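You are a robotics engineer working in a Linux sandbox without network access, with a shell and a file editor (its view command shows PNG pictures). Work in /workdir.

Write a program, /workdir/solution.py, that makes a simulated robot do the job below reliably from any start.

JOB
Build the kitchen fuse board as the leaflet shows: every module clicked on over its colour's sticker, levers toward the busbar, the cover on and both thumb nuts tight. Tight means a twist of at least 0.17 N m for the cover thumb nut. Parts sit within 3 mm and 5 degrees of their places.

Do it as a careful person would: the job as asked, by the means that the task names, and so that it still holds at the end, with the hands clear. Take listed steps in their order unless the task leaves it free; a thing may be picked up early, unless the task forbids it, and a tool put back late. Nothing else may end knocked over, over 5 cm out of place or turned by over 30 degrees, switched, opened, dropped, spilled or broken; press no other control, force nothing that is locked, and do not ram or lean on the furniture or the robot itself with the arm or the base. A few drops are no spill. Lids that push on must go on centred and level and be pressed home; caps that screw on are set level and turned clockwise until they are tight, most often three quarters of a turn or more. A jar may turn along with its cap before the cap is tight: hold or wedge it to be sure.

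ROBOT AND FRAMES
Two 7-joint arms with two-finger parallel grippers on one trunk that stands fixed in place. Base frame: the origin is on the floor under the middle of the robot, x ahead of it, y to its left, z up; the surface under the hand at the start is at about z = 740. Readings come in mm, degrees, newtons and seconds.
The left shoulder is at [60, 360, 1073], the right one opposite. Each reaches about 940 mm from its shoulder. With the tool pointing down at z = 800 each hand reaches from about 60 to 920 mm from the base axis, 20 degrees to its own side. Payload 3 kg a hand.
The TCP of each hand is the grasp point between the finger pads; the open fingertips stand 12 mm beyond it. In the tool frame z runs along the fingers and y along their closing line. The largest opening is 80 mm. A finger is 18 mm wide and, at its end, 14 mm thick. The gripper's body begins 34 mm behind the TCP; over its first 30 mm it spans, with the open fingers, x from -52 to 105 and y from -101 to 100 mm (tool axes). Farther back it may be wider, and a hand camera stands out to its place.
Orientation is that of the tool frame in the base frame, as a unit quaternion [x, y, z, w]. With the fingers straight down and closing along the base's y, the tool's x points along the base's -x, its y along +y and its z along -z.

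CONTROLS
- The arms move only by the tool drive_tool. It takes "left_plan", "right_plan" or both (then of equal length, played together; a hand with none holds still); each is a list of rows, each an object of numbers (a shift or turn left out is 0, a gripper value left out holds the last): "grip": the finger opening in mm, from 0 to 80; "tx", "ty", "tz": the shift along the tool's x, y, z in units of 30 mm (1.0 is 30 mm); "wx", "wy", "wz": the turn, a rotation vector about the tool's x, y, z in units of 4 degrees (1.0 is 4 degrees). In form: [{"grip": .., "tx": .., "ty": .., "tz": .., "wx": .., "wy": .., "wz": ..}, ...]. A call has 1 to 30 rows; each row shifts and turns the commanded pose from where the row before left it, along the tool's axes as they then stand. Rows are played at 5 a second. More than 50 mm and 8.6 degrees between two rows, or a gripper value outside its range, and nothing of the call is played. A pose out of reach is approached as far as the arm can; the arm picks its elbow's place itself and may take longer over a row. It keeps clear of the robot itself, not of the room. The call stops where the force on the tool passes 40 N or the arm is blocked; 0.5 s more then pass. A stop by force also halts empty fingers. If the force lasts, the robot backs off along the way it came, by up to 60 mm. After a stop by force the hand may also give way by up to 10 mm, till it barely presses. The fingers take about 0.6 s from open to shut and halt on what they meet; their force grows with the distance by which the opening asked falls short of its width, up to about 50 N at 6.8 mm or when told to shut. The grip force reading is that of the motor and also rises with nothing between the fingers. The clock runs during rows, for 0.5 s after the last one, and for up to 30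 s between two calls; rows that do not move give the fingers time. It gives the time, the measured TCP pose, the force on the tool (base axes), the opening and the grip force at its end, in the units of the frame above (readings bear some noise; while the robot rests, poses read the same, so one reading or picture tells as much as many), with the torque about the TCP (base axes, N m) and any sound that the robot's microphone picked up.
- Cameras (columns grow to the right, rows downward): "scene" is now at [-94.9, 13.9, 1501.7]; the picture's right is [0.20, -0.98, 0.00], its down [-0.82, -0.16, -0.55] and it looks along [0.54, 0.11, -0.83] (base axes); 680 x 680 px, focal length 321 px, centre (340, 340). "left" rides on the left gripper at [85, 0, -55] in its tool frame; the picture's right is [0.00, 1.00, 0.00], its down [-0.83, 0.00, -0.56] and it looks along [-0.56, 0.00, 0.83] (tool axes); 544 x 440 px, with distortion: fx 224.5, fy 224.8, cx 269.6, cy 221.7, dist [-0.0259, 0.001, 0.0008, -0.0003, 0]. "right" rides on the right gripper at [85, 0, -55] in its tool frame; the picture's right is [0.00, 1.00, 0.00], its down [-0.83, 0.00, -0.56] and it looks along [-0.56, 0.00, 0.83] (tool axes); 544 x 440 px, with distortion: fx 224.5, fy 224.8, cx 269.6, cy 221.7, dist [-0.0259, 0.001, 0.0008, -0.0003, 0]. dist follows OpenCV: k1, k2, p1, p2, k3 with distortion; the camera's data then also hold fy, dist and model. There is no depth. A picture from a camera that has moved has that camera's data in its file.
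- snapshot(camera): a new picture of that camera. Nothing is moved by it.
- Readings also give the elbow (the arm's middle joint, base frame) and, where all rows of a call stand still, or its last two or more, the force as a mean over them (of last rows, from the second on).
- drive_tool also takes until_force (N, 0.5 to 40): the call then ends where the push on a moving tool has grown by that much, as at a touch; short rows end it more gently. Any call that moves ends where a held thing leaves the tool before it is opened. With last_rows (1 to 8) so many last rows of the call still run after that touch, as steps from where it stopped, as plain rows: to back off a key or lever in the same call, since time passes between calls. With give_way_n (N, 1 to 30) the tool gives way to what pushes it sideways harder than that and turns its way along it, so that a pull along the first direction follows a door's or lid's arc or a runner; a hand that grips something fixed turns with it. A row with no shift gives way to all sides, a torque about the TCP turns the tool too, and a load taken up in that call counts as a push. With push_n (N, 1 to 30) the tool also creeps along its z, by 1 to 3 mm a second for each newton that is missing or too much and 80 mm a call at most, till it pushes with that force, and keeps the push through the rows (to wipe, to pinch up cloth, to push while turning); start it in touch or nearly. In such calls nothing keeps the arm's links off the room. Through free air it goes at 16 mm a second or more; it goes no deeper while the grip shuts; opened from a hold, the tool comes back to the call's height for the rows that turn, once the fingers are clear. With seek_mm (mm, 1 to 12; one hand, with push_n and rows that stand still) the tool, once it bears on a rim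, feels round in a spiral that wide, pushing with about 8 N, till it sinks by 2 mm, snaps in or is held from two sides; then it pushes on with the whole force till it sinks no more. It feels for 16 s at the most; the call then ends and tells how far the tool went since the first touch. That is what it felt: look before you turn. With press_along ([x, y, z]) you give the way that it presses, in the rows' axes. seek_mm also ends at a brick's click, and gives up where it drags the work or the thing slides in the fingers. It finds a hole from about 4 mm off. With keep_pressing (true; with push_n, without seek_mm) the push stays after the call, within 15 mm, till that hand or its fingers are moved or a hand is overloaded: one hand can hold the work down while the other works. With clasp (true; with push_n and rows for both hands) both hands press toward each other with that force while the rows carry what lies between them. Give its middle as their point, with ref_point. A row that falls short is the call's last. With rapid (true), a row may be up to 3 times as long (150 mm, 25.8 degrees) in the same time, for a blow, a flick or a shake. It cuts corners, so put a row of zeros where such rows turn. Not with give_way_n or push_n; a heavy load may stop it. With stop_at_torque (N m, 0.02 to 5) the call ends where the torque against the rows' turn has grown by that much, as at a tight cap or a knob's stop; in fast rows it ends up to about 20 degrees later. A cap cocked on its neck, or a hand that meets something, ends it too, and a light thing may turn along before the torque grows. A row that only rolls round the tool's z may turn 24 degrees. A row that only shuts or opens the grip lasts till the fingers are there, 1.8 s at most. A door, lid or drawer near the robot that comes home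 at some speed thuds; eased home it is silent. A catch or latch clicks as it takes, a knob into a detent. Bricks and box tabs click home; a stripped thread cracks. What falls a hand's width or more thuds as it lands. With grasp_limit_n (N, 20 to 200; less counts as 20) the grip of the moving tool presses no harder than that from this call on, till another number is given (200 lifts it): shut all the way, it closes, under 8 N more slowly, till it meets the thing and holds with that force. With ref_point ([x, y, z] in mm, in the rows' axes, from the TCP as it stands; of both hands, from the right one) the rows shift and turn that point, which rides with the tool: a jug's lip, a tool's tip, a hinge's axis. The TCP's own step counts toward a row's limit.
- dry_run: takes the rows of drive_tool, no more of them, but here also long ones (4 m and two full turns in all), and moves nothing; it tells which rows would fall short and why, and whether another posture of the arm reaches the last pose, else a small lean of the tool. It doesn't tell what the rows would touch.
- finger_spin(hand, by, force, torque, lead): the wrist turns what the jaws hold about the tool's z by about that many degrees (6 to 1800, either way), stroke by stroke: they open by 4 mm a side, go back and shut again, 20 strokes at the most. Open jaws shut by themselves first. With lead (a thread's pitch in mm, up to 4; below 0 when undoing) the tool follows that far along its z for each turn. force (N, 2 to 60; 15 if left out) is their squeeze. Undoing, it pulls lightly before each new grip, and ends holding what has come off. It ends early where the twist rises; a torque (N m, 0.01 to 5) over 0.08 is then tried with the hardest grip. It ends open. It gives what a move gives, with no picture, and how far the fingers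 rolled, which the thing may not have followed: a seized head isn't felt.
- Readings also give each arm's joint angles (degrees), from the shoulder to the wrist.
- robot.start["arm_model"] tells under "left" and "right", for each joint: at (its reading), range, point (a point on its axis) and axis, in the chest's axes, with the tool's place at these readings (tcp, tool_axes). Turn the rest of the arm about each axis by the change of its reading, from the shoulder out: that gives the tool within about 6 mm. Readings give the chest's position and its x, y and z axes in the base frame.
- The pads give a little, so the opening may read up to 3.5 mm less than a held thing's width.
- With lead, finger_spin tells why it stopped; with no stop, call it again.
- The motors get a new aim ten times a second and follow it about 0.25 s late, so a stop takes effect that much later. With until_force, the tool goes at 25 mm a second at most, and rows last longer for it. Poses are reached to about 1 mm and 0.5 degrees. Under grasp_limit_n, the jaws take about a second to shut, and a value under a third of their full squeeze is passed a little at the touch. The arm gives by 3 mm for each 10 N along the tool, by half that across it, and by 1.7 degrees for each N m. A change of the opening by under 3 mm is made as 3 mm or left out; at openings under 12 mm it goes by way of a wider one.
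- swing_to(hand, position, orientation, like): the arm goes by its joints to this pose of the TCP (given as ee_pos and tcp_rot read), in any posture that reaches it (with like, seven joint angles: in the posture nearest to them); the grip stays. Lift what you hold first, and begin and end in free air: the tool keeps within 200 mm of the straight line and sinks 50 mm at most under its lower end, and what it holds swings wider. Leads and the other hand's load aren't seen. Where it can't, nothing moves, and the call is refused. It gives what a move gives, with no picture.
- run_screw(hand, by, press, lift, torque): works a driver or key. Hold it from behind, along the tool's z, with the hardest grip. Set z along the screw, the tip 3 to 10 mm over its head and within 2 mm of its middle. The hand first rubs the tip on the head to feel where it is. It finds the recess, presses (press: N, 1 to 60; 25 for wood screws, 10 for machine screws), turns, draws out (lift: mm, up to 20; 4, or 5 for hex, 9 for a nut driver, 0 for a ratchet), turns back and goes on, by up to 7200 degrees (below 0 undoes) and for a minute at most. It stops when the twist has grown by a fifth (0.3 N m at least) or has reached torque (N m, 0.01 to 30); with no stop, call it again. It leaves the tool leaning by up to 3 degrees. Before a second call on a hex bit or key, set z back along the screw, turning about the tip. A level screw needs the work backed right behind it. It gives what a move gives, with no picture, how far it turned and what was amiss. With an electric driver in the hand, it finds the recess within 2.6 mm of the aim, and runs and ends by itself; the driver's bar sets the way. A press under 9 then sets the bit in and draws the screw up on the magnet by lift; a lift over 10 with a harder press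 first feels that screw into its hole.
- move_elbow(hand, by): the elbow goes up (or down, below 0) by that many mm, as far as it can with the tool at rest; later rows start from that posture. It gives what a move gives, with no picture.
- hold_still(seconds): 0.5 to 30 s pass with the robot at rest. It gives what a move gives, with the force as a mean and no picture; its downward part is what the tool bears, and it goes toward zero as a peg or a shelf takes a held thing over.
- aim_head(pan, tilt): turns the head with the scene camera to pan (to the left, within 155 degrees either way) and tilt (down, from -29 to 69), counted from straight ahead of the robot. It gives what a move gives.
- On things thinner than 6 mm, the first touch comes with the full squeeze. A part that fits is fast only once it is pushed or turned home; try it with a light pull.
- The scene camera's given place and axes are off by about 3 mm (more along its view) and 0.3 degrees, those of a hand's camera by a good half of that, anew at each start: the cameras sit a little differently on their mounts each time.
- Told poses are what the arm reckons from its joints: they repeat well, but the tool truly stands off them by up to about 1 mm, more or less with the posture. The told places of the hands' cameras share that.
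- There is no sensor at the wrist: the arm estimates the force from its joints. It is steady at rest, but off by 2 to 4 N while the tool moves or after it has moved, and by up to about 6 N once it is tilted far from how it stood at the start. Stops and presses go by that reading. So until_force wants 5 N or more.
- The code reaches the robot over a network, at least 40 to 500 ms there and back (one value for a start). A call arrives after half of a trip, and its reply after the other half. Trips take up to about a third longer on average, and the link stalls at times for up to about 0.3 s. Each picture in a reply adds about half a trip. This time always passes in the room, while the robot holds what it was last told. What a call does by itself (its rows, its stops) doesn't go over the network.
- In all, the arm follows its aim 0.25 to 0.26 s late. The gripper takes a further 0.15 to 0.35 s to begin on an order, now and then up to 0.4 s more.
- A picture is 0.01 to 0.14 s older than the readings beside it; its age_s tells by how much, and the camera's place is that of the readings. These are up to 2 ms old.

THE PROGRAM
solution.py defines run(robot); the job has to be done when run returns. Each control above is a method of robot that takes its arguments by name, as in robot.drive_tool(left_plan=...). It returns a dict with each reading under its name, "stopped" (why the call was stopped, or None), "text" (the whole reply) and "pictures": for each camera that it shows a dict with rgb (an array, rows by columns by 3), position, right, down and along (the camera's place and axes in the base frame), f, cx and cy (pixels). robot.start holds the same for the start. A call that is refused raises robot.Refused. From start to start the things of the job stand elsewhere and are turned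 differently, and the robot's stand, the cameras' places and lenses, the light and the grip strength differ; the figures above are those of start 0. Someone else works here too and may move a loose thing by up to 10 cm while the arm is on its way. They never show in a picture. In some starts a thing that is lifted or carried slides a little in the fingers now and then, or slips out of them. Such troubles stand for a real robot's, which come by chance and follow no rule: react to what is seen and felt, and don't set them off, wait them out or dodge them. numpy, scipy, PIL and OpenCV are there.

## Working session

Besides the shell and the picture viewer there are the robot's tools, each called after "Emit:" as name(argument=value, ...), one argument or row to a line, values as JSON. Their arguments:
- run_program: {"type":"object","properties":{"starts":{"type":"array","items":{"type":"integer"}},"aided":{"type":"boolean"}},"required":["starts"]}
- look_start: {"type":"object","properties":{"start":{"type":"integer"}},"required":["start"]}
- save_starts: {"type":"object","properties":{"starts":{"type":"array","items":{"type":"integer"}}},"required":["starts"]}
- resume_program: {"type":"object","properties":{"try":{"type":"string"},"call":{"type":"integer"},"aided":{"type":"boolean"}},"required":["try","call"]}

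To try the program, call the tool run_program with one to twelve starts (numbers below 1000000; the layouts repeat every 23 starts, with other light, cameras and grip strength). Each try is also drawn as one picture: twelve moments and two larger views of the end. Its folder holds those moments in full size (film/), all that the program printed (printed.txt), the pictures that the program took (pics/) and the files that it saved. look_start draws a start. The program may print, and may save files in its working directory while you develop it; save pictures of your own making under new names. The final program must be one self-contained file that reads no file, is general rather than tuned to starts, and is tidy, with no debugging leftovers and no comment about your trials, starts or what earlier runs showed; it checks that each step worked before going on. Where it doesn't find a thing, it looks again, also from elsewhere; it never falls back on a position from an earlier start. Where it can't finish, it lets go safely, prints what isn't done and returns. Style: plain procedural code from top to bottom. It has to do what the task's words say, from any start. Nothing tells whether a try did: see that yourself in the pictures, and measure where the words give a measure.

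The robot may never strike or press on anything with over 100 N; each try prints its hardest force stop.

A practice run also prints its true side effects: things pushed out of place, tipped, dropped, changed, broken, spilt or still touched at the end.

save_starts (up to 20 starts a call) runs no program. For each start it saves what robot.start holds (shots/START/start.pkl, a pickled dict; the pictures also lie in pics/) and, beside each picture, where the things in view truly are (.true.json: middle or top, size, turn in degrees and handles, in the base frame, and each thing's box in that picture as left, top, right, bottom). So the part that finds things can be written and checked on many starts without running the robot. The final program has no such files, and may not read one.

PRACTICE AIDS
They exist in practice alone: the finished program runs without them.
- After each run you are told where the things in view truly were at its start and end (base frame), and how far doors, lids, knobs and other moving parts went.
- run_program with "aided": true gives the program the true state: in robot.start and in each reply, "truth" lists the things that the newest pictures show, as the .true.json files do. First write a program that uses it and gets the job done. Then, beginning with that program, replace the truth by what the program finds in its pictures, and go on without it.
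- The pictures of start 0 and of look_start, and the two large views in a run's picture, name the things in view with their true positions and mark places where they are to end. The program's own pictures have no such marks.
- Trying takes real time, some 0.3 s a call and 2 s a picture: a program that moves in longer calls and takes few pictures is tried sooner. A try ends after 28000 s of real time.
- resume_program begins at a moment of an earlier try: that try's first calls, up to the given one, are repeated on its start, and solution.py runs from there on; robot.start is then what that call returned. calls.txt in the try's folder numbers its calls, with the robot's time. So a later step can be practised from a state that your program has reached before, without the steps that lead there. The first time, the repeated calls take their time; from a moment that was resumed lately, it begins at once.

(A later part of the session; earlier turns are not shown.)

```bash
cd /workdir && cat src/30_vision.py src/35_search.py
```

```text
# ---------------------------------------------------------------- pictures and fitting models to them

def project(view, points):
    """Pixel places and depths."""
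    local = (points - view['camera'][:3, 3]) @ view['camera'][:3, :3]
    depth = np.maximum(local[..., 2:], 1.0)
    return local[..., :2] / depth * view['focal'] + view['centre'], depth[..., 0]


def sample(image, pixels, method=cv2.INTER_LINEAR):
    """Image values at a rows x columns array of pixel places."""
    return cv2.remap(image, pixels.astype(np.float32), None, method, borderMode=cv2.BORDER_REPLICATE)


def make_view(picture, hand, tcp, gap):
    """An undistorted picture with the poses of its camera and of the tool that carries it."""
    focal, centre = picture['f'], np.array([picture['cx'], picture['cy']]) - 0.5
    lens = np.array([[focal, 0, centre[0]], [0, picture.get('fy', focal), centre[1]], [0, 0, 1]])
    maps = cv2.initUndistortRectifyMap(lens, np.array(picture.get('dist', np.zeros(5))), None,
                                       np.array([[focal, 0, centre[0]], [0, focal, centre[1]], [0, 0, 1]]),
                                       picture['rgb'].shape[1::-1], cv2.CV_32FC1)
    axes = Rotation.from_matrix(np.array([picture[axis] for axis in ('right', 'down', 'along')]).T).as_matrix()
    tool = frame(tcp)
    tool[:3, :3] = axes @ JOB['mounts'][hand][:3, :3].T
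    return {'image': cv2.remap(np.ascontiguousarray(picture['rgb']), *maps, cv2.INTER_CUBIC), 'focal': focal, 'centre': centre,
            'hand': hand, 'gap': gap, 'tool': tool, 'camera': tool @ JOB['mounts'][hand]}


def edge_offsets(view, pixels, normals, blur):
    """How far along its normal the picture's edge lies from each pixel place, and how sure that is (0 to 1)."""
    if 'smooth' not in view:
        view['smooth'] = cv2.GaussianBlur(255 * (view['image'] / np.float32(255)) ** 0.75, (0, 0), 0.5).astype(np.float16)
    steps = np.arange(-int(2.5 * blur + 2), int(2.5 * blur + 2) + 0.1, 0.5)
    across = pixels[:, None] + steps[:, None] * normals[:, None]
    smooth = view['smooth'].astype(np.float32)
    profile = sum(sample(smooth, across + aside * normals[:, None, ::-1] * [1, -1], cv2.INTER_CUBIC) for aside in (-1, 0, 1)) / 3
    slope = np.linalg.norm(profile[:, 2:] - profile[:, :-2], axis=2)
    before, peak, after = slope[:, :-2], slope[:, 1:-1], slope[:, 2:]
    strength = np.where((peak > before) & (peak >= after) & (peak > 4), peak / (peak + 18), 0)
    place = steps[2:-2] + np.clip(0.25 * (before - after) / np.minimum(before - 2 * peak + after, -1e-6), -0.5, 0.5)
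    weight = strength * np.exp(-0.5 * (place / blur) ** 2)
    return (weight * place).sum(1) / (weight.sum(1) + 1e-9), weight.max(1)


def in_sight(view, points, things):
    """Which points the camera sees past the hand and the given things."""
    pixels, depth = project(view, points)
    eye = view['camera'][:3, 3]
    seen = (depth > 25) & (pixels > 5).all(1) & (pixels < [view['image'].shape[1] - 6, BODY_ROW]).all(1)
    screens = [(view['tool'], grown(finger_boxes(view['gap']), 1.2))]
    screens += [(thing['pose'], grown(MODELS[thing['kind']]['boxes'], -0.1)) for thing in things]
    for pose, boxes in screens:
        inward = np.linalg.inv(pose)
        local, bounds = apply(inward, points), np.array([[boxes[:, 0].min(0), boxes[:, 1].max(0)]])
        rays = apply(inward, [eye]) - local
        near = np.flatnonzero(seen & crosses(local, rays, bounds))
        seen[near] = ~crosses(local[near], rays[near], boxes)
    return seen


def showing_edges(view, thing, others):
    """The edges that a picture can show: of black things only the outline."""
    model = MODELS[thing['kind']]
    seen = in_sight(view, apply(thing['pose'], model['edges']), [thing, *others])
    if thing['kind'] in ('grommet', 'nut'):
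        eye = apply(np.linalg.inv(thing['pose']), [view['camera'][:3, 3]])
        brass = (thing['kind'] == 'nut') & (np.hypot(*model['edges'][:, :2].T) < 6)
        seen &= brass | ~crosses(model['edges'], model['edges'] - eye, grown(model['boxes'], -0.4))
    return seen


def edge_terms(view, points, directions, centre, blur):
    """Offsets of the picture's edges, their weights, and how the model's edges move with a shift or a turn about centre."""
    pixels, depth = project(view, points)
    along = project(view, points + 0.1 * directions)[0] - pixels
    length = np.linalg.norm(along, axis=1, keepdims=True) + 1e-9
    normals = along[:, ::-1] * [1, -1] / length
    offsets, weights = edge_offsets(view, pixels, normals, blur)
    gradient = np.c_[normals * view['focal'], -((pixels - view['centre']) * normals).sum(1)] / depth[:, None] @ view['camera'][:3, :3].T
    return offsets, weights, np.minimum(1, length[:, 0] * 15), np.c_[gradient, np.radians(np.cross(points - centre, gradient))]


def fit(thing, views, freedom, others=(), blurs=(3, 2, 1.5, 1, 0.7, 0.7), axes=np.eye(3)):
    """The thing with its pose drawn onto the edges in the views. freedom: expected shifts and turns, along and about axes."""
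    model, pose = MODELS[thing['kind']], thing['pose']
    centre = apply(pose, [model['middle']])[0]
    basis = np.kron(np.eye(2), axes) * freedom
    change, normal, sharpness = np.zeros(6), np.eye(6), 0.0
    for count, blur in enumerate(blurs):
        points, directions = apply(pose, model['edges']), model['directions'] @ pose[:3, :3].T
        if count % 3 == 0:
            sights = [showing_edges(view, dict(thing, pose=pose), others) for view in views]
        normal, pull, found, sought = np.eye(6), -change, 0.0, 1e-9
        for view, seen in zip(views, sights):
            if seen.sum() > 4:
                offsets, weights, shares, rates = edge_terms(view, points[seen], directions[seen], centre, blur)
                found, sought = found + weights @ shares, sought + shares.sum()
                rates = rates @ basis
                weighted = rates.T * weights * shares / max(blur, 0.7) ** 2
                normal, pull = normal + weighted @ rates, pull + weighted @ offsets
        change = change + np.linalg.solve(normal, pull)
        step = basis @ change
        pose = frame(centre + step[:3], step[3:]) @ frame(-centre) @ thing['pose']
        sharpness = found / sought
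    return dict(thing, pose=pose, sharpness=sharpness, samples=sought, doubt=np.sqrt(np.diag(np.linalg.inv(normal))) * freedom)


def edge_support(view, points, directions, moves):
    """For each of the moves (poses in the base frame), how well the moved edges lie on edges of the picture (0 to 1)."""
    smooth = cv2.GaussianBlur(255 * (view['image'] / np.float32(255)) ** 0.75, (0, 0), 0.8)
    across, down = (cv2.Sobel(smooth, -1, *order) / 8 for order in ((1, 0), (0, 1)))
    tensor = np.dstack([(across * across).sum(2), 2 * (across * down).sum(2), (down * down).sum(2)])
    along = project(view, points + 0.1 * directions)[0] - project(view, points)[0]
    length = np.linalg.norm(along, axis=1) + 1e-9
    x, y = along[:, 1] / length, -along[:, 0] / length
    shares, support = np.minimum(1, 15 * length), []
    for first in range(0, len(moves), 1000):
        values = sample(tensor, project(view, apply(moves[first:first + 1000], points))[0])
        slope = np.sqrt(np.maximum((values * np.float32(np.c_[x * x, x * y, y * y])).sum(2), 0))
        support.append(slope / (slope + 10) @ shares / shares.sum())
    return np.concatenate(support)


def likely_poses(thing, view, others, axes, spans, count):
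    """Poses from which to fit a thing that may have moved. spans: the shifts and turns to try, along and about the axes."""
    model, seen = MODELS[thing['kind']], showing_edges(view, thing, others)
    if seen.sum() < 10:
        return []
    seen = np.flatnonzero(seen)[::seen.sum() // 200 + 1]
    steps = np.stack(np.meshgrid(*spans, indexing='ij'), -1).reshape(-1, 6)
    moves, centre = np.tile(np.eye(4), (len(steps), 1, 1)), centre_of(thing)
    moves[:, :3, :3] = Rotation.from_rotvec(steps[:, 3:] @ axes.T, degrees=True).as_matrix()
    moves[:, :3, 3] = centre + steps[:, :3] @ axes.T - moves[:, :3, :3] @ centre
    support = edge_support(view, apply(thing['pose'], model['edges'][seen]), model['directions'][seen] @ thing['pose'][:3, :3].T, moves)
    steps[:, 3:] *= np.radians(model['radius'])
    poses = []
    for _ in range(count):
        best = support.argmax()
        poses.append(moves[best] @ thing['pose'])
        support[np.linalg.norm(steps - steps[best], axis=1) < 3] = 0
    return poses


def calibrate(view):
    """How the camera really sits on the hand, from the open fingers' edges in its picture."""
    share = np.linspace(0, 1, 10)[:, None]
    ends = np.array(FINGER_EDGES, float) + [0, view['gap'] / 2, 0]
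    ends = np.concatenate([ends, ends * [1, -1, 1]])
    points = apply(view['tool'], (ends[:, :1] * (1 - share) + ends[:, 1:] * share).reshape(-1, 3))
    directions = np.repeat(ends[:, 1] - ends[:, 0], 10, 0) @ view['tool'][:3, :3].T
    directions /= np.linalg.norm(directions, axis=1, keepdims=True)
    grey = cv2.GaussianBlur(view['image'].astype(np.float32).mean(2), (0, 0), 1)
    slopes = np.dstack([cv2.Sobel(grey, -1, 0, 1), -cv2.Sobel(grey, -1, 1, 0)]) / 8
    along = project(view, points + 0.1 * directions)[0] - project(view, points)[0]
    shifts = np.stack(np.meshgrid(*[np.arange(-7, 7.1, 0.7)] * 3), -1).reshape(-1, 3)
    slope = abs((sample(slopes, project(view, points + shifts[:, None])[0]) * along).sum(2)) / np.linalg.norm(along, axis=1)
    shift = shifts[(slope / (slope + 8)).mean(1).argmax()]
    for blur in (1.5, 1, 1, 0.7, 0.7):
        offsets, weights, _, rates = edge_terms(view, points + shift, directions, 0, blur)
        weighted = rates[:, :3].T * weights
        shift = shift + np.linalg.solve(weighted @ rates[:, :3] + 0.1 * np.eye(3), weighted @ offsets)
    return -shift @ view['tool'][:3, :3]

# ---------------------------------------------------------------- finding things

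def chroma(image):
    logs = np.log(image.astype(np.float32) + 12)
    return logs[..., ::2] - logs[..., 1:2]


def ground_grid(low, high, step):
    return np.stack(np.meshgrid(np.arange(low[0], high[0], step), np.arange(low[1], high[1], step), [JOB['table']]), -1)[:, :, 0]


def balance(hand, views):
    """Learns how white and the table look in this hand's camera."""
    ground = ground_grid((220, -250), (900, 250), 6).reshape(-1, 3)
    pixels = np.concatenate([view['image'][tuple(project(view, ground[in_sight(view, ground, [])])[0].astype(int).T[::-1])]
                             for view in views if view['hand'] == hand])
    tints = chroma(pixels)
    level = np.where(pixels.max(1) < 248, pixels.min(1), 0)
    white = np.median(tints[level >= np.percentile(level, 93)], 0)
    table = np.median(tints[np.linalg.norm(tints - white, axis=1) > 0.12], 0)
    for _ in range(3):
        table = tints[np.linalg.norm(tints - table, axis=1) < 0.07].mean(0)
    JOB['tints'][hand] = white, table - white


def like(tints, hue, shares, width, leeway=0.0):
    """How near the tints are to some share of the hue. With leeway, warmer or cooler light matters less."""
    squeeze = np.float32(np.eye(2) - leeway * np.outer(WARMTH, WARMTH))
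    tints, hue = tints @ squeeze, np.float32(hue) @ squeeze
    share = np.clip(tints @ hue / (hue @ hue), *shares)
    return np.exp(-0.5 * ((tints - share[..., None] * hue) ** 2).sum(2) / width ** 2)


def memberships(view):
    """For each pixel, how much it looks like each of COLOURS (0 to 255)."""
    if 'colours' not in view:
        white, table = JOB['tints'][view['hand']]
        image = cv2.GaussianBlur(view['image'], (0, 0), 0.6)
        tint, level = chroma(image) - white, image.max(2).astype(np.float32)
        strength = np.linalg.norm(tint, axis=2)

        tabletop, plain = like(tint, table, (0.75, 1.6), 0.065, 0.6), like(tint, table, (-0.2, 0.1), 0.07, 0.5)
        level /= np.median(level[tabletop > 0.5]) if (tabletop > 0.5).mean() > 0.03 else 0.6 * np.median(level)
        layers = [tabletop * (1 - plain) * np.clip(level * 8 - 0.8, 0, 1), plain * np.clip(level * 2 - 0.7, 0, 1),
                  plain * np.clip(level * 4 - 0.8, 0, 1) * np.clip(2.6 - level, 0.4, 1),
                  like(tint, table, (-0.4, 0.2), 0.14) * np.clip(2.0 - level * 2, 0.15, 1)]
        layers += [like(tint, HUES[name], (0.4, 1.5), 0.04 + 0.16 * strength) * np.clip(strength * 8 - 0.8, 0, 1) * (1 - tabletop)
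                   for name in COLOURS[4:]]
        view['colours'] = (255 * np.dstack(layers)).astype(np.uint8)
    return view['colours']


def open_pixels(view):
    """For each pixel the cosine of its ray against straight down, and 0 where the hand is in the way."""
    rows, columns = np.indices(view['image'].shape[:2])
    rays = np.dstack([(columns - view['centre'][0]) / view['focal'], (rows - view['centre'][1]) / view['focal'], 0 * rows + 1])
    steep = np.clip(-rays @ view['camera'][2, :3] / np.linalg.norm(rays, axis=2), 0, 1).astype(np.float32)
    steep[BODY_ROW:] = 0
    for box in grown(finger_boxes(view['gap']), 1.5):
        outline = project(view, apply(view['tool'], corners(box)))[0]
        cv2.fillConvexPoly(steep, cv2.convexHull(outline.astype(np.int32)), 0)
    return steep


def plane_picture(view, image, low, size, step, height):
    """The image as it falls on a level grid at that height over the table."""
    to_camera = np.linalg.inv(view['camera'])[:3] @ np.array([[step, 0, low[0]], [0, step, low[1]], [0, 0, JOB['table'] + height], [0, 0, 1]])
    lens = np.array([[view['focal'], 0, view['centre'][0]], [0, view['focal'], view['centre'][1]], [0, 0, 1]])
    return cv2.warpPerspective(image, lens @ to_camera, size, flags=cv2.INTER_LINEAR | cv2.WARP_INVERSE_MAP)


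def colour_volume(views, low, high):
    """How well the views agree on each colour, at each place over a patch of the table."""
    size = tuple(int(n) for n in np.ceil((np.array(high) - low) / CELL))
    layered = []
    for view in views:
        weight = open_pixels(view) ** 4
        stack = (np.dstack([memberships(view), np.full(weight.shape, 255, np.uint8)]) * weight[..., None]).astype(np.uint8)
        layered.append([np.ascontiguousarray(stack[..., k:k + 4]) for k in (0, 4, 8)])
    volume = np.zeros((LAYERS, size[1], size[0], len(COLOURS)), np.uint8)
    for layer in range(LAYERS):
        total = np.zeros((size[1], size[0], 12), np.uint16)
        for view, images in zip(views, layered):
            total += np.dstack([plane_picture(view, image, low, size, CELL, layer * LAYER) for image in images])
        volume[layer] = total[..., :-1] * (255 / (total[..., -1:] + np.float32(8)))
    return {'values': volume, 'low': np.array(low, float)}


def resting(kind, turn):
    """The pose of a thing that is turned so and rests on the plane z = 0, with its middle over the origin."""
    pose = frame(turn=turn) @ frame(-MODELS[kind]['middle'])
    return raised(pose, -apply(pose, MODELS[kind]['boxes'].reshape(-1, 3))[:, 2].min())


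def template(kind, turn):
    """Points on a resting thing's top with their colours, and points just beside it that must not have those colours."""
    model = MODELS[kind]
    if turn not in model.setdefault('templates', {}):
        pose, half = resting(kind, turn), int(model['radius']) + 10
        heights, paints = np.zeros((2, 2 * half, 2 * half), np.uint8)
        boxes = np.sort(apply(pose, model['boxes']), 1)
        for index in np.argsort(boxes[:, 1, 2], kind='stable'):
            (x0, y0), (x1, y1) = np.round(boxes[index, :, :2] + half).astype(int)
            heights[y0:y1, x0:x1], paints[y0:y1, x0:x1] = round(boxes[index, 1, 2]), model['colours'][index]
        points, colours, weights, anchor = [], [], [], None
        for paint in sorted(set(paints.ravel()) - {0}, key=lambda c: (c > 3, (paints == c).sum() if c > 3 else -int(c))):
            mask = (paints == paint).astype(np.uint8)
            depth = cv2.distanceTransform(mask, cv2.DIST_L2, 3)
            tops = cv2.dilate(heights * mask, np.ones((11, 11), np.uint8))
            beside = (tops > 0) & (cv2.dilate(mask, np.ones((5, 5), np.uint8)) == 0) & (heights <= tops + 1)
            for area, levels, sign in ((depth >= min(1.9, depth.max()), heights, 1.0), (beside, tops, -0.7)):
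                rows, columns = np.nonzero(area)
                count = int(np.clip(mask.sum() ** 0.5, 6, 40))
                chosen = np.random.default_rng(0).permutation(len(rows))[:count]
                points += [(columns[k] + 0.5 - half, rows[k] + 0.5 - half, levels[rows[k], columns[k]]) for k in chosen]
                colours += [paint] * len(chosen)
                weights += [sign * count ** -0.4] * len(chosen)
            if anchor is None or paint > 3 and depth.max() > 1.8:
                row, column = np.unravel_index(depth.argmax(), depth.shape)
                anchor = np.array([column + 0.5 - half, row + 0.5 - half, 0]), int(round(heights[row, column] / LAYER)), paint
        rows, columns = np.nonzero(abs(cv2.distanceTransform((paints == 0).astype(np.uint8), cv2.DIST_L2, 3) - 7) < 1)
        chosen = np.random.default_rng(0).permutation(len(rows))[:16]
        points += [(columns[k] + 0.5 - half, rows[k] + 0.5 - half, min(8, heights.max())) for k in chosen]
        colours += [0] * len(chosen)
        weights = np.float32(weights + [0.4 * np.clip(weights, 0, None).sum() / len(chosen)] * len(chosen))
        model['templates'][turn] = (np.array(points) - anchor[0], np.array(colours), weights / weights.clip(0).sum() / 255,
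                                    frame(-anchor[0]) @ pose, anchor[1:])
    return model['templates'][turn]


def proposals(volume, kind, turn, allowed, count):
    """The best places for a thing resting that way."""
    points, colours, weights, pose, (layer, paint) = template(kind, turn)
    values = volume['values']
    likeness = (values[min(layer, LAYERS - 1), :, :, paint] * allowed).ravel()
    cells = np.argsort(-likeness.astype(int), kind='stable')[:6000 if paint <= 3 else 1500]
    cells = cells[likeness[cells] > 25].astype(np.int32)
    rows, columns = np.divmod(cells, values.shape[2])
    period = 360 if turn not in UPRIGHT else 1 if kind == 'nut' else 180 if kind in TWO_WAY else 360
    yaws = np.arange(0, period, min(10, 220 / MODELS[kind]['radius']))
    scores = np.zeros((len(yaws), len(cells)), np.float32)
    for k, yaw in enumerate(yaws):
        x, y, z = np.round(apply(flat(0, 0, 0, yaw), points) / [CELL, CELL, LAYER]).astype(np.int32).T
        offsets = (((np.minimum(z, LAYERS - 1) * values.shape[1] + y) * values.shape[2] + x) * len(COLOURS) + colours).astype(np.int32)
        scores[k] = values.take(cells[:, None] * len(COLOURS) + offsets, mode='clip') @ weights
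    found = []
    while len(found) < count and scores.size and scores.max() > 0.1:
        k, cell = np.unravel_index(scores.argmax(), scores.shape)
        x, y = volume['low'] + CELL * np.array([columns[cell], rows[cell]])
        found.append({'kind': kind, 'pose': flat(x, y, JOB['table'], yaws[k]) @ pose, 'match': float(scores[k, cell])})
        scores[np.ix_(abs(wrap(yaws - yaws[k])) < 35, np.hypot(rows - rows[cell], columns - columns[cell]) < 6)] = 0
    return found


def colour_match(thing, views, others):
    """How well the faces that the views show have the model's colours (0 to 1)."""
    model = MODELS[thing['kind']]
    points, normals = apply(thing['pose'], model['faces'][::3]), model['normals'][::3] @ thing['pose'][:3, :3].T
    sums, areas = np.zeros((2, len(COLOURS)))
    for view in views:
        rays = view['camera'][:3, 3] - points
        facing = (normals * rays).sum(1) / np.linalg.norm(rays, axis=1)
        seen = np.flatnonzero(facing > 0.2)
        seen = seen[in_sight(view, points[seen], [thing, *others])]
        columns, rows = np.round(project(view, points[seen])[0]).astype(int).T
        paints = model['paints'][::3][seen]
        shaded = np.where(paints == 1, 2, paints)
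        likeness = np.maximum(memberships(view)[rows, columns, paints], memberships(view)[rows, columns, shaded]) / 255
        np.add.at(sums, paints, likeness * facing[seen])
        np.add.at(areas, paints, facing[seen])
    return (sums / (areas + 1e-9)) @ areas ** 0.4 / ((areas ** 0.4).sum() + 1e-9)


def centre_of(thing):
    return apply(thing['pose'], [MODELS[thing['kind']]['middle']])[0]


def nearby(point, things, distance):
    return [thing for thing in things if np.linalg.norm(centre_of(thing) - point) < distance + MODELS[thing['kind']]['radius']]


def overlaps(thing, others):
    for other in nearby(centre_of(thing), others, MODELS[thing['kind']]['radius']):
        for one, two in ((thing, other), (other, thing)):
            model = MODELS[one['kind']]
            points = apply(np.linalg.inv(two['pose']) @ one['pose'], (model['faces'] - 2.5 * model['normals'])[::5])
            bounds = MODELS[two['kind']]['boxes']
            if (holder(points, grown(np.array([[bounds[:, 0].min(0), bounds[:, 1].max(0)]]), -1.0)) >= 0).mean() > 0.08:
                return True
    return False


def best_views(views, thing, count):
    points = apply(thing['pose'], MODELS[thing['kind']]['edges'][::12])
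    merit = [in_sight(view, points, []).mean() / np.linalg.norm(view['camera'][:3, 3] - centre_of(thing)) ** 2 for view in views]
    return [views[k] for k in np.argsort(merit)[::-1][:count]]


def ways_to_rest(kind):
    if kind in ('case', 'cover'):
        return UPRIGHT
    if kind == 'busbar':
        return UPRIGHT + ENDS
    if kind in ('grommet', 'end stop', 'white module', 'earth bar', 'neutral bar'):
        return UPRIGHT + SIDES[:1]
    if kind == 'nut':
        return UPRIGHT
    return UPRIGHT + SIDES


def candidates(volume, views, kind, others, allowed, count):
    """Places where a thing of that kind may be, fitted and rated."""
    tried = []
    for turn in ways_to_rest(kind):
        tried += [thing for thing in proposals(volume, kind, turn, allowed, 3 * count + 3) if not overlaps(thing, others)][:2 * count + 1]
    fitted = []
    for thing in tried:
        if thing['match'] > 0.35 * max(other['match'] for other in tried):
            chosen, around = best_views(views, thing, 5), nearby(centre_of(thing), others, 120)
            thing = fit(thing, chosen, np.array([3, 3, 0.3, 0.05, 0.05, 5]), around)
            thing['colour'] = colour_match(thing, chosen, around)
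            usual = 0.85 if kind == 'busbar' and thing['pose'][2, 2] < 0.5 else 1.0
            fitted.append(dict(thing, merit=usual * thing['match'] ** 0.5 * thing['colour'] * thing['sharpness']))
    return fitted


def search(volume, views, kinds, others, allowed):
    """One thing for each of the kinds, as far as they are seen, apart from each other and from the others."""
    found = []
    for group in SEARCH_ORDER:
        wanted, free = [kind for kind in kinds if kind in group], allowed.astype(np.uint8)
        if 'case' not in group:
            free &= 1 - cv2.morphologyEx((volume['values'][0, :, :, 0] < 50).astype(np.uint8), cv2.MORPH_OPEN, np.ones((50, 50), np.uint8))
        free[:, max(0, int((FARTHEST - volume['low'][0]) / CELL)):] = 0
        for other in [*others, *found]:
            outline = (apply(other['pose'], MODELS[other['kind']]['edges'])[:, :2] - volume['low']) / CELL
            cv2.fillConvexPoly(free, cv2.convexHull(np.round(outline).astype(np.int32)), 0)
        fitted = [thing for kind in dict.fromkeys(wanted)
                  for thing in candidates(volume, views, kind, [*others, *found], free, wanted.count(kind))]
        JOB.setdefault('debug', []).extend(fitted)  #dev
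        for thing in sorted(fitted, key=lambda thing: -thing['merit']):
            if thing['kind'] in wanted and thing['merit'] > LEAST_MERIT and not overlaps(thing, [*others, *found]):
                wanted.remove(thing['kind'])
                found.append(thing)
    return found


def table_outline(volume):
    """The cells of the volume's grid that lie over the table."""
    top = cv2.morphologyEx((volume['values'][0, :, :, 0] > 128).astype(np.uint8), cv2.MORPH_OPEN, np.ones((7, 7), np.uint8))
    _, labels, stats, _ = cv2.connectedComponentsWithStats(top)
    large = np.flatnonzero(stats[1:, 4] > 0.1 * stats[1:, 4].max()) + 1
    return cv2.fillConvexPoly(np.zeros_like(top), cv2.convexHull(cv2.findNonZero(np.isin(labels, large).astype(np.uint8))), 1)
```

```bash
cd /workdir && cat src/40_arm.py src/50_obstacles.py
```

```text
# ---------------------------------------------------------------- arm kinematics

def forward(hand, joints):
    """Tool poses, joint axes and joint places for an array of joint readings."""
    model = JOB['arms'][hand]
    pose = np.tile(JOB['chest'], (len(joints), 1, 1))
    axes, places = [], []
    for k in range(7):
        axis, point = np.array(model['axis'][k]), np.array(model['point'][k])
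        axes.append(pose[:, :3, :3] @ axis)
        places.append(pose[:, :3, :3] @ point + pose[:, :3, 3])
        step = np.tile(np.eye(4), (len(joints), 1, 1))
        turn = np.outer(joints[:, k] - model['at'][k], axis / np.linalg.norm(axis))
        step[:, :3, :3] = Rotation.from_rotvec(turn, degrees=True).as_matrix()
        step[:, :3, 3] = point - step[:, :3, :3] @ point
        pose = pose @ step
    tool = np.eye(4)
    tool[:3, :3], tool[:3, 3] = np.array(model['tool_axes']).T, model['tcp']
    return pose @ tool, np.stack(axes, 1), np.stack(places, 1)


def bearing(hand, tool):
    offset = tool[..., :2, 3] - [SHOULDER[0], SIDE[hand] * SHOULDER[1]]
    return np.degrees(np.arctan2(offset[..., 1], offset[..., 0]))


def inverse(hand, tools):
    """Elbow-up joint angles for an array of tool poses, and how easy each is (degrees to spare, below 0: out of reach)."""
    low, high = np.array(JOB['arms'][hand]['range']).T
    low, high = np.maximum(low, EASY_LOW), np.minimum(high, EASY_HIGH)
    azimuth, yaw = bearing(hand, tools), yaw_pitch(tools)[0]
    joints = np.tile([0.0, 25, 0, 105, 0, 50, 0], (len(tools), 1))
    joints[:, 0] = -SIDE[hand] * azimuth
    middle = (low[6] + high[6]) / 2
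    joints[:, 6] = middle + wrap(SIDE[hand] * (yaw - azimuth) - middle)
    for _ in range(25):
        pose, axes, places = forward(hand, joints)
        miss = np.c_[(tools[:, :3, 3] - pose[:, :3, 3]) / 300,
                     np.radians(rotation_vector(tools[:, :3, :3] @ np.swapaxes(pose[:, :3, :3], 1, 2)))]
        jacobian = np.concatenate([np.cross(axes, pose[:, None, :3, 3] - places) / 300, axes], 2)
        jacobian[:, 2] = 0
        normal = np.swapaxes(jacobian, 1, 2) @ jacobian + 0.002 * np.eye(6)
        step = np.degrees(jacobian @ np.linalg.solve(normal, miss[..., None]))[..., 0]
        joints = np.clip(joints + step * np.minimum(1, 20 / (abs(step).max(1, keepdims=True) + 1e-9)), low, high)
    spare = np.minimum(joints - low, high - joints).min(1)
    return joints, np.where(np.linalg.norm(miss, axis=1) < 0.005, spare, -1.0)


# ---------------------------------------------------------------- moving

def call(control, **arguments):
    JOB['reply'] = getattr(JOB['robot'], control)(**arguments)
    JOB['sounds'] += ''.join(line for line in JOB['reply']['text'].splitlines() if line.startswith('heard'))
    log_call(control, arguments)  #dev


def tool_now(hand):
    pose = frame(JOB['reply'][hand + '_ee_pos'])
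    pose[:3, :3] = Rotation.from_quat(JOB['reply'][hand + '_tcp_rot']).as_matrix()
    return pose


def joints_now(hand):
    return np.array(JOB['reply'][hand + '_joint angles'])


def opening(hand):
    return JOB['reply'][hand + '_opening']


def force_now(hand):
    return np.array(JOB['reply'][hand + '_contact_force'])


def rows_through(poses):
    rows = []
    for here, there in zip(poses, poses[1:]):
        step = np.linalg.inv(here) @ there
        values = np.r_[step[:3, 3] / 30, rotation_vector(step) / 4]
        rows.append(dict(zip(('tx', 'ty', 'tz', 'wx', 'wy', 'wz'), map(float, values))))
    return rows


def line(start, end, step=45.0, roll=None):
    """Poses along a straight line; roll is the turn about the vertical, where it is not the shortest."""
    if roll is None:
        roll = wrap(yaw_pitch(end)[0] - yaw_pitch(start)[0])
    rest = rotation_vector(np.linalg.inv(flat(0, 0, 0, roll) @ start) @ end)
    shift = end[:3, 3] - start[:3, 3]
    count = int(max(1, np.ceil(np.linalg.norm(shift) / step), np.ceil(np.hypot(roll, np.linalg.norm(rest)) / 8.0)))
    poses = []
    for share in np.linspace(0, 1, count + 1):
        pose = flat(0, 0, 0, roll * share) @ start @ frame(turn=rest * share)
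        pose[:3, 3] = start[:3, 3] + shift * share
        poses.append(pose)
    return poses


def drive(hand, poses, grip=None, **options):
    """Plays a path; True if it ran to its end."""
    rows = rows_through(poses)
    if grip is not None:
        rows[0]['grip'] = float(grip)
    for first in range(0, len(rows), 30):
        call('drive_tool', **{hand + '_plan': rows[first:first + 30]}, **options)
        if JOB['reply']['stopped'] or 'out of reach' in JOB['reply']['text']:
            return False
    return True


def move(hand, goal, step=45.0, **options):
    return drive(hand, line(tool_now(hand), goal, step), **options)


def set_grip(hand, width, **options):
    call('drive_tool', **{hand + '_plan': [{'grip': float(width)}]}, **options)


def settle(hand, goal):
    """Aims at the goal again until the tool stands there."""
    for _ in range(4):
        if not move(hand, goal):
            return False
        if np.linalg.norm(tool_now(hand)[:3, 3] - goal[:3, 3]) < 0.35:
            break
    return True


def lower(hand, goal, least, touch=6):
    """Lets the tool down to the least height over the goal, or until it bears; gives the height it got to."""
    rest, aim = force_now(hand)[2], tool_now(hand)[2, 3] - goal[2, 3]
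    while aim > least and force_now(hand)[2] < rest + touch:
        aim = max(least, aim - max(4, 0.6 * (aim - least)))
        if not move(hand, raised(goal, aim), step=5, until_force=touch):
            break
    return tool_now(hand)[2, 3] - goal[2, 3]


def press(hand, most):
    """Pushes straight down, giving way sideways, until something snaps in or the force is reached; then eases off."""
    start, shift, snaps = tool_now(hand)[:3, 3], np.zeros(3), JOB['sounds'].count('snap')
    inward = -flat(0, 0, 0, bearing(hand, tool_now(hand)))[:2, 0]
    for _ in range(20):
        push = force_now(hand)
        note('     push', push, 'z %.1f' % (tool_now(hand)[2, 3] - start[2]))  #dev
        if push[2] > most or JOB['sounds'].count('snap') > snaps:
            break
        depth = np.clip((most - push[2]) / 2.5, 0.8, 2.5)
        step = np.append(0.2 * depth * inward * (push[2] > 3) + np.clip(0.08 * push[:2], -1, 1), -depth)
        if not move(hand, frame(step) @ tool_now(hand)):
            return
        shift += step
    move(hand, frame(tool_now(hand)[:3, 3] - start - shift) @ tool_now(hand))


def swing(hand, goal, joints):
    quaternion = Rotation.from_matrix(goal[:3, :3]).as_quat()
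    try:
        call('swing_to', hand=hand, position=goal[:3, 3].tolist(), orientation=quaternion.tolist(), like=joints.tolist())
    except JOB['robot'].Refused as refusal:
        note('swing refused', refusal)  #dev
        return False
    return not JOB['reply']['stopped']


def line_to(hand, goal):
    """Poses along a straight line to the goal, turning the way that keeps the wrist within its range."""
    start, joints = tool_now(hand), inverse(hand, goal[None])[0][0]
    expected = SIDE[hand] * (joints[6] - joints_now(hand)[6]) + bearing(hand, goal) - bearing(hand, start)
    return line(start, goal, roll=expected + wrap(yaw_pitch(goal)[0] - yaw_pitch(start)[0] - expected))


def move_both(goals):
    rows = {hand: rows_through(line_to(hand, goal)) for hand, goal in goals.items()}
    count = max(map(len, rows.values())) + 1
    rows = {hand: part + [{}] * (count - len(part)) for hand, part in rows.items()}
    for first in range(0, count, 30):
        call('drive_tool', **{hand + '_plan': part[first:first + 30] for hand, part in rows.items()})

# ---------------------------------------------------------------- what stands in the way

def footprint(thing, low, step):
    outline = (apply(thing['pose'], MODELS[thing['kind']]['edges'])[:, :2] - low) / step
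    return cv2.convexHull(np.round(outline).astype(np.int32))


def top_of(thing):
    return apply(thing['pose'], MODELS[thing['kind']]['edges'])[:, 2].max() - JOB['table']


def behind_foot(points):
    """How far the points of the leaflet's footprint lie behind its foot, the long side toward the middle of the table."""
    turns = np.radians(np.arange(360))
    ways = np.c_[np.cos(turns), np.sin(turns)]
    depths = points @ ways[ways @ (points.mean(0) - [550, 0]) > 0].T
    depths -= depths.min(0)
    return depths[:, depths.mean(0).argmin()]


def strangers(views, things, over_table):
    """Top points of all else that stands on the table: what no view sees past, apart from the known things."""
    step, low = 2 * CELL, np.array(AREA[0])
    over_table = over_table[::2, ::2]
    floors = []
    for view in views:
        floor = np.where(memberships(view)[..., 0] > 110, 1, 0).astype(np.uint8)
        floor = np.where(cv2.erode(floor, np.ones((2, 2), np.uint8)) > 0, 255, 0).astype(np.uint8)
        for thing in sorted(things, key=top_of):
            pixels, depth = project(view, apply(thing['pose'], corners(grown(MODELS[thing['kind']]['boxes'], 2))))
            if depth.min() > 30:
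                shape = np.zeros_like(floor)
                for box in pixels.reshape(-1, 8, 2):
                    cv2.fillConvexPoly(shape, cv2.convexHull(box.astype(np.int32)), int(255 - top_of(thing)))
                floor = np.maximum(floor, shape)
        floors.append(floor * (open_pixels(view) > 0))
    heights = np.full(over_table.shape, TALLEST, np.float32)
    for height in range(TALLEST - 10, -1, -10):
        votes = sum((plane_picture(view, floor, low, heights.shape[::-1], step, height) >= max(255 - height, 150)).astype(int)
                    for view, floor in zip(views, floors))
        heights[votes >= 2] = height
    known = np.zeros(heights.shape, np.uint8)
    for thing in sorted(things, key=top_of):
        cv2.fillConvexPoly(known, footprint(thing, low, step), int(top_of(thing)) + 20)
    heights[(heights <= cv2.dilate(known, np.ones((9, 9), np.uint8))) | (cv2.erode(over_table, np.ones((5, 5), np.uint8)) == 0)] = 0
    heights = cv2.dilate(cv2.morphologyEx(heights, cv2.MORPH_OPEN, np.ones((3, 3), np.uint8)), np.ones((2, 2), np.uint8))
    rows, columns = np.nonzero(heights)
    points = np.c_[low[0] + columns * step, low[1] + rows * step, heights[rows, columns]]
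    labels = cv2.connectedComponents((heights > 0).astype(np.uint8))[1][rows, columns]
    leaflet = labels == np.bincount(labels, points[:, 2], 1).argmax()
    if leaflet.sum() * step ** 2 > 40000:
        points[leaflet, 2] = np.minimum(points[leaflet, 2], 20 + LEAFLET_SLOPE * behind_foot(points[leaflet, :2]))
    return points + [0, 0, JOB['table']]


def top_points(thing):
    model = MODELS[thing['kind']]
    return apply(thing['pose'], np.concatenate([model['edges'], model['faces'][model['normals'] @ thing['pose'][2, :3] > 0.5]]))


def others_than(*things):
    return [other for other in JOB['things'] if all(other['number'] != thing['number'] for thing in things)]


def obstacles(things):
    """Points that stand for columns down to the table."""
    return np.concatenate([JOB['strangers'], *map(top_points, things)])


def clearance(pose, boxes, points, most=MARGINS[0]):
    """By how much the boxes, let down from above to that pose, miss the points."""
    extent = apply(pose, corners(grown(boxes, most)))
    low, high = extent.min(0), extent.max(0)
    points = points[(points[:, 2] > low[2]) & (points[:, 0] > low[0]) & (points[:, 0] < high[0])]
    local = apply(np.linalg.inv(pose), points[(points[:, 1] > low[1]) & (points[:, 1] < high[1])])
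    for margin in MARGINS:
        if margin <= most:
            local = local[crosses(local, -pose[2, :3], grown(boxes, margin), 1000)]
            if not len(local):
                return margin
    return 0


def over_table(pose, boxes):
    return apply(pose, corners(boxes))[:, 2].min() - JOB['table']


def hand_clearance(tool, gap, points):
    body = clearance(tool, body_boxes(), points)
    return min(body, clearance(tool, finger_boxes(gap), points)) if body > 0.6 else 0


def arm_clearance(hand, joints, points):
    """By how much wrist and forearm, as a chain of balls, miss the table and the points."""
    tool, axes, places = (part[0] for part in forward(hand, joints[None]))
    elbow, wrist = places[3], places[5]
    balls = [(tool[:3, 3] - 200 * tool[:3, 2], 58), (wrist + 70 * axes[5], 58), (wrist - 70 * axes[5], 58), (wrist, 62)]
    balls += [(wrist + share * (elbow - wrist), 85) for share in (0.3, 0.55, 0.8, 1.0)]
    least = np.inf
    for centre, radius in balls:
        near = points[points[:, 2] > centre[2] - radius - 30] - centre
        near[:, 2] = np.minimum(near[:, 2], 0)
        least = min(least, centre[2] - JOB['table'] - radius, np.linalg.norm(near, axis=1).min(initial=np.inf) - radius)
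    return least


def free_spots(points, radius):
    """Open places on the table, the roomiest first."""
    low = np.array(AREA[0])
    free = JOB['over table'].copy()
    cells = np.round((points[:, :2] - low) / CELL).astype(int)
    cells = cells[((cells >= 0) & (cells < free.shape[::-1])).all(1)]
    inland = cv2.distanceTransform(np.pad(free, 1), cv2.DIST_L2, 5)[1:-1, 1:-1] * CELL
    free[:] = 1
    free[cells[:, 1], cells[:, 0]] = 0
    room = np.minimum(cv2.distanceTransform(free, cv2.DIST_L2, 5) * CELL, 130) * (inland > radius + 25)
    rows, columns = np.indices(room.shape)
    x, y = low[0] + columns * CELL, low[1] + rows * CELL
    worth = np.where((room > radius + 12) & (x < 820), room - 0.15 * np.hypot(x - 480, y) + 100, 0)
    spots = []
    while len(spots) < 12 and worth.max() > 0:
        best = np.unravel_index(worth.argmax(), worth.shape)
        spots.append((x[best], y[best], room[best]))
        worth[np.hypot(x - x[best], y - y[best]) < 60] = 0
    return spots
```

```bash
cd /workdir && cat src/60_plan.py src/70_survey.py
```

```text
# ---------------------------------------------------------------- choosing hands and grasps
# A grasp is the tool's pose in the frame of the thing. A site is a block with the axis across which the fingers close.

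def sites(kind):
    if kind.endswith('module'):
        half = MODELS[kind]['boxes'][0, 1, 0]
        return [(block(half, 22.5, (48, 66)), 1), (block(half, 22.5, (20, 66)), 0), (block(half, (-3, 17), (6, 66)), 2)]
    if kind.endswith(' bar'):
        return [(block(4, 24, (22, 31)), 1), (block(7, 27, (0, 22)), 1), (block(7, 12, (0, 22)), 0)]
    return {'end stop': [(block(4.5, 24, (6, 38)), 1), (block(4.5, 12, (6, 38)), 0)],
            'grommet': [(block(6, 15, (0, 23)), 0), (block(6, 15, (0, 23)), 1)],
            'busbar': [(block(about(-1, 11), (-3.65, 12.25), (18, 27)), 1), (block(10, 3.75, (0, 27)), 2)],
            'nut': [(block(12, 3, (3, 16)), 0)],
            'cover': [*((block(9, span, (24, 28)), 1) for span in ((23, 80), (-80, -23))),
                      *((block(span, 9, (24, 28)), 0) for span in ((99.6, 125), (-125, -99.6)))]}[kind]


def own_grasps(kind, turn):
    """For a thing resting that way: groups of like grasps that miss the table and the thing itself, the best first."""
    cache = MODELS[kind].setdefault('grasps', {})
    if turn not in cache:
        pose = raised(resting(kind, turn), JOB['table'])
        own, cache[turn] = top_points({'kind': kind, 'pose': pose}), []
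        pad = np.stack(np.meshgrid(np.arange(-8.0, 9, 2), [0], np.arange(-4.5, 11, 2)), -1).reshape(-1, 3)
        for number, ((box, _), axis) in enumerate(sites(kind)):
            if abs(pose[2, axis]) > 0.5:
                continue
            site, width = np.sort(apply(pose, box), 0), box[1, axis] - box[0, axis]
            heading = np.degrees(np.arctan2(-pose[0, axis], pose[1, axis]))
            for yaw in (heading, heading + 180):
                for pitch in (0, 15, -15, 30, -30, 45, -45, 58) if turn in UPRIGHT else (0, 25, -25, -30, -35, 50, 55):
                    group = []
                    for offset in (0, 2, -2, 4, -4, 6, -6, 8, -8, 10, -10):
                        for rise in (-8, -4.5, -1.5, 1.5, 3.5, 5.5, 8):
                            at = np.append(site.mean(0)[:2] + offset * flat(0, 0, 0, yaw)[:2, 0], site[1, 2] + rise)
                            tool = hand_pose(at, yaw, pitch)
                            touch = apply(tool, pad)
                            area = 4.0 * ((touch > site[0]) & (touch < site[1])).all(1).sum()
                            if area >= 28 and over_table(tool, finger_boxes(0)) > 2.3 and over_table(tool, body_boxes()) > 3:
                                worth = 10 * min(1, area / 130) ** 0.5 - 0.2 * abs(offset) - 0.05 * abs(rise) - 0.05 * abs(pitch)
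                                group.append((worth - number, tool))
                    group = [{'worth': worth, 'grasp': np.linalg.inv(pose) @ tool, 'width': width, 'site': number}
                             for worth, tool in sorted(group, key=lambda entry: -entry[0])
                             if clearance(tool, np.concatenate([finger_boxes(width + 5), body_boxes()]), own, 0.6)]
                    for spin in (0, 30, 60, 90, 120, 150) if kind == 'nut' and turn in UPRIGHT else (0,):
                        cache[turn] += [[dict(hold, grasp=flat(0, 0, 0, spin) @ hold['grasp']) for hold in group]] if group else []
    return cache[turn]


def turn_of(thing):
    """The way of resting that is nearest to the thing's pose."""
    return max(UPRIGHT + SIDES + ENDS + TOP, key=lambda turn: frame(turn=turn)[2, :3] @ thing['pose'][2, :3])


def reach(hand, tools, points):
    """For each tool pose the degrees that the arm has to spare there and just above; below 0 where it cannot go."""
    joints, spare = inverse(hand, np.concatenate([tools, raised(tools, 90)]))
    spare = spare.reshape(2, -1).min(0)
    wrists = tools[:, :2, 3] - 300 * tools[:, :2, 2]
    apart = np.hypot(wrists[:, 0] - SHOULDER[0], wrists[:, 1] + SIDE[hand] * SHOULDER[1]) > 190
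    apart &= SIDE[hand] * wrists[:, 1] > -SHOULDER[1] - 0.5 * (wrists[:, 0] - 300)
    return np.array([s if free and s > 2 and arm_clearance(hand, q, points) > 4 else -1 for q, s, free in zip(joints, spare, apart)])


def opening_for(tool, width, points):
    """The finger opening that leaves most room on both sides of the fingers, and that room."""
    best = 0, 0
    for slack in (7, 4.5, 3):
        room = min(slack, hand_clearance(tool, width + 2 * slack, points))
        best = max(best, (room, width + 2 * slack))
        if room == slack:
            break
    return best


def seat_room(kind, seat, hold, points):
    """The clearance of the hand where it lets go of the thing in the case."""
    tool = raised(JOB['case']['pose'] @ seat, LET_GO.get(kind, 0)) @ hold['grasp']
    if abs(tool[2, 1]) > 0.3 or abs(yaw_pitch(tool)[1]) > (1 if kind in ('nut', 'cover') else 38):
        return 0
    return min(hand_clearance(tool, hold['width'] + slack, points) for slack in (0, RELEASE))


def best_of(group, rate):
    """The grasp of a group with the highest worth once rate (0 to 6, or None) is added."""
    best = None
    for hold in group:
        if best and hold['worth'] + 6 <= best['worth']:
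            break
        rated = rate(hold)
        if rated and (not best or rated['worth'] > best['worth']):
            best = rated
    return best


def takeable(thing, hold, points):
    room, gap = opening_for(thing['pose'] @ hold['grasp'], hold['width'], points)
    return dict(hold, gap=gap, worth=hold['worth'] + 0.6 * min(room, 5)) if room >= 1.5 else None


def with_hands(thing, holds, points):
    """The holds once for each hand that reaches both the thing and the hold's goal, if it has one."""
    options = []
    for hand in SIDE if holds else ():
        spare = reach(hand, np.array([thing['pose'] @ hold['grasp'] for hold in holds]), points)
        if 'goal' in holds[0]:
            spare = np.minimum(spare, reach(hand, np.array([hold['goal'] @ hold['grasp'] for hold in holds]), points))
        options += [dict(hold, hand=hand, worth=hold['worth'] + 0.15 * min(s, 25) + 0.5 * (hand == JOB['hand']))
                    for hold, s in zip(holds, spare) if s > 0]
    return sorted(options, key=lambda option: -option['worth'])


def direct_plan(thing, seats, points):
    """One grasp that takes the thing and puts it into the case."""
    if turn_of(thing) not in UPRIGHT:
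        return None
    holds = []
    for seat in seats:
        def rate(hold):
            room = seat_room(thing['kind'], seat, hold, points)
            hold = room and takeable(thing, hold, points)
            return hold and dict(hold, seat=seat, goal=JOB['case']['pose'] @ seat, worth=hold['worth'] + 1.2 * min(room, 2.5))
        holds += [best_of(group, rate) for group in own_grasps(thing['kind'], UPRIGHT[0]) if group[0]['site'] < FINAL_SITES.get(thing['kind'], 1)]
    options = with_hands(thing, [hold for hold in holds if hold], points)
    return options[0] if options else None


def set_downs(thing, turns, points):
    """Ways to take the thing and stand it on an open place, turned one of those ways; the best first."""
    kind, goals = thing['kind'], []
    spots = free_spots(points, MODELS[kind]['radius'] * (0.7 if kind == 'cover' else 1))
    for turn in turns:
        rest = raised(resting(kind, turn), JOB['table'])

        def rate(hold):
            tool = rest @ hold['grasp']
            spare = min(over_table(tool, finger_boxes(0)) + 2, over_table(tool, body_boxes()))
            if abs(tool[2, 1]) < 0.1 and spare > 3.5 and -46 < yaw_pitch(tool)[1] < 61:
                hold = takeable(thing, hold, points)
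                return hold and dict(hold, worth=hold['worth'] + 0.3 * min(spare, 10))
            return None
        holds = [best_of(group, rate) for group in own_grasps(kind, turn_of(thing))]
        for hold in with_hands(thing, [hold for hold in holds if hold], points)[:5]:
            places = [(flat(x, y, 0, yaw) @ rest, room) for x, y, room in spots for yaw in range(0, 360, 30)]
            if places:
                spare = inverse(hold['hand'], np.array([place for place, _ in places]) @ hold['grasp'])[1]
                goals += [dict(hold, goal=place, worth=hold['worth'] + 0.15 * min(s, 30) + 0.04 * room
                               - 0.006 * np.linalg.norm(place[:3, 3] - thing['pose'][:3, 3]))
                          for (place, room), s in zip(places, spare) if s > 5]
    offered = []
    for option in sorted(goals, key=lambda goal: -goal['worth'])[:600]:
        tool, place = option['goal'] @ option['grasp'], option['goal']
        if (not any(np.linalg.norm(place[:3, 3] - other[:3, 3]) < 90 and np.trace(place[:3, :3].T @ other[:3, :3]) > 2.5 for other in offered)
                and hand_clearance(tool, option['gap'], points) >= 7 and clearance(place, MODELS[kind]['boxes'], points) >= 12
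                and reach(option['hand'], tool[None], points)[0] > 0):
            offered.append(place)
            yield option


def plan(thing, seats, moves, points):
    """The first of so many moves that bring the thing into the case, or None."""
    if moves == 1:
        return direct_plan(thing, seats, points)
    turns = UPRIGHT if moves == 2 else [turn for turn in SIDES + ENDS if turn == turn_of(thing) or turn_of(thing) not in SIDES]
    for _, option in zip(range(12), set_downs(thing, turns, points)):
        if plan(dict(thing, pose=option['goal']), seats, moves - 1, points):
            return option
    return None


def shortest_plan(things, seats, without=()):
    """One of the things and the first move of its shortest way into the case, or None."""
    for moves in (1, 2, 3):
        options = [(thing, plan(thing, seats, moves, obstacles(others_than(thing, *without)))) for thing in things]
        options = [entry for entry in options if entry[1]]
        if options:
            return max(options, key=lambda entry: entry[1]['worth'])
    return None


def clearing_plan(thing, seats):
    """A part that keeps the hand from the thing or its seat, and the move that stands it aside, or None."""
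    places = np.array([centre_of(thing)[:2], (JOB['case']['pose'] @ seats[0])[:2, 3]])

    def distance(other):
        return np.linalg.norm(top_points(other)[:, None, :2] - places, axis=2).min()
    near = sorted((other for other in others_than(thing, JOB['case']) if distance(other) < 120), key=lambda other: distance(other) - top_of(other))
    count = next((count for count in range(1, len(near) + 1) if shortest_plan([thing], seats, near[:count])), 0)
    for other in near[:count][::-1]:
        for option in set_downs(other, dict.fromkeys(UPRIGHT + [turn_of(other)]), obstacles(others_than(other))):
            if distance(dict(other, pose=option['goal'])) > 130:
                return other, option
    return None


def next_move(kind, seats):
    """A thing and a move that helps to get one of that kind into its seat, or None."""
    things = [thing for thing in JOB['things'] if thing['kind'] == kind]
    return shortest_plan(things, seats) or next(filter(None, (clearing_plan(thing, seats) for thing in things)), None)


def steps():
    """The leaflet's order: each kind with the poses, in the case, that it may take there."""
    order = [('grommet', x, 78.5, 7, 90) for x in (-52, 0, 52)]
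    order += [('busbar', *BUSBAR, 3, 0), ('neutral bar', *SOCKETS['neutral bar'], 3, 90), ('earth bar', *SOCKETS['earth bar'], 3, 90)]
    order += [(colour + ' module', x, 0, 6, 0) for colour, x, _ in RAIL]
    order += [('end stop', x, 0, 6, 0) for x in (-104, 104)] + [('cover', 0, 0, 30, 0)] + [('nut', x, y, 58, 0) for x, y in STUDS]
    return [(kind, [flat(x, y, z, yaw + turn) for turn in (range(0, 360, 45) if kind == 'nut' else (0, 180) if kind in TWO_WAY else (0,))])
            for kind, x, y, z, yaw in order]

# ---------------------------------------------------------------- looking round and getting about

def look(hand):
    picture = JOB['robot'].snapshot(camera=hand)['pictures'][hand]
    JOB['calls'] += 1  #dev
    return make_view(picture, hand, JOB['reply'][hand + '_ee_pos'], opening(hand))


def standing():
    """All known things but the one in the hand."""
    return others_than(JOB['load']) if JOB['load'] else JOB['things']


def way_is_clear(hand, start, end, points):
    """Whether hand, arm and load miss everything while the joints go from start to end."""
    joints, load = np.linspace(start, end, int(abs(end - start).max() / 4) + 2), JOB['load']
    for angles, tool in zip(joints, raised(forward(hand, joints)[0], -10)):
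        if load:
            pose, boxes = tool @ np.linalg.inv(load['grasp']), MODELS[load['kind']]['boxes']
            if over_table(pose, boxes) < 12 or clearance(pose, boxes, points) < 12:
                return False
        if over_table(tool, body_boxes()) < 30 or hand_clearance(tool, opening(hand), points) < 12 or arm_clearance(hand, angles, points) < 0:
            return False
    return True


def travel(hand, goal):
    """Up as far as needed, across, and down to the goal; True if the tool got there."""
    points, lifts = obstacles(standing()), np.arange(0, 361, 30)
    ends, end_spare = inverse(hand, np.array([raised(goal, lift) for lift in lifts]))
    for _ in range(4):
        here = tool_now(hand)
        starts, start_spare = inverse(hand, np.array([raised(here, lift) for lift in lifts]))
        starts[0], start_spare[0] = joints_now(hand), 1
        pairs = sorted(((a, b) for a in np.flatnonzero(start_spare > 0) for b in np.flatnonzero(end_spare > 0)), key=sum)
        highest = pairs[-1] if pairs else (0, 0)
        first, last = next((pair for pair in pairs if way_is_clear(hand, starts[pair[0]], ends[pair[1]], points)), highest)
        note('travel', hand, goal[:3, 3], np.round(yaw_pitch(goal)), 'lifts', lifts[first], lifts[last], 'HIGHEST' if (first, last) == highest else '')  #dev
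        if first == 0:
            break
        move(hand, raised(here, lifts[first]))
    above = raised(goal, lifts[last])
    if not swing(hand, above, ends[last]) and not drive(hand, line_to(hand, above)):
        return False
    return move(hand, goal)


def park(hand):
    goal = hand_pose((PARK[0], SIDE[hand] * PARK[1], PARK[2]), 0)
    if np.linalg.norm(tool_now(hand)[:3, 3] - goal[:3, 3]) > 30:
        travel(hand, goal)


def use(hand):
    """Gets the other arm out of the way."""
    park('left' if hand == 'right' else 'right')
    JOB['hand'] = hand


def survey_poses(x, y, yaw, pitch):
    return {hand: hand_pose((x, y - 400 * (hand == 'right'), SURVEY_HEIGHT), yaw, pitch) for hand in SIDE}


def survey_pictures():
    """Pictures of the whole table from both hands."""
    if JOB['things']:
        for hand in sorted(SIDE, key=lambda hand: hand != JOB['hand']):
            travel(hand, survey_poses(*SURVEY[0])[hand])
    else:
        move_both({hand: raised(tool_now(hand), max(0, SURVEY_HEIGHT - tool_now(hand)[2, 3])) for hand in SIDE})
    call('drive_tool', left_plan=[{'grip': 80.0}], right_plan=[{'grip': 80.0}])
    views = []
    for station in SURVEY:
        move_both(survey_poses(*station))
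        views += [look(hand) for hand in SIDE]
    return views


def learn_cameras(views):
    for hand in SIDE:
        own = [view for view in views if view['hand'] == hand]
        JOB['mounts'][hand] = frame(np.median([calibrate(view) for view in own], 0)) @ JOB['mounts'][hand]
        for view in own:
            view['camera'] = view['tool'] @ JOB['mounts'][hand]
        balance(hand, views)


def survey():
    """Finds the case, the parts that are still to go in, and all else that is in the way."""
    views = survey_pictures()
    if not JOB['tints']:
        learn_cameras(views)
    volume = colour_volume(views, *AREA)
    JOB['over table'] = table_outline(volume)
    found = search(volume, views, ['case'] + [kind for kind, _ in JOB['to do']], [], JOB['over table'])
    JOB['things'] = [dict(thing, number=number) for number, thing in enumerate(found)]
    JOB['case'] = next((thing for thing in JOB['things'] if thing['kind'] == 'case'), None)
    JOB['strangers'] = strangers(views, found, JOB['over table'])
    log_survey()  #dev
```

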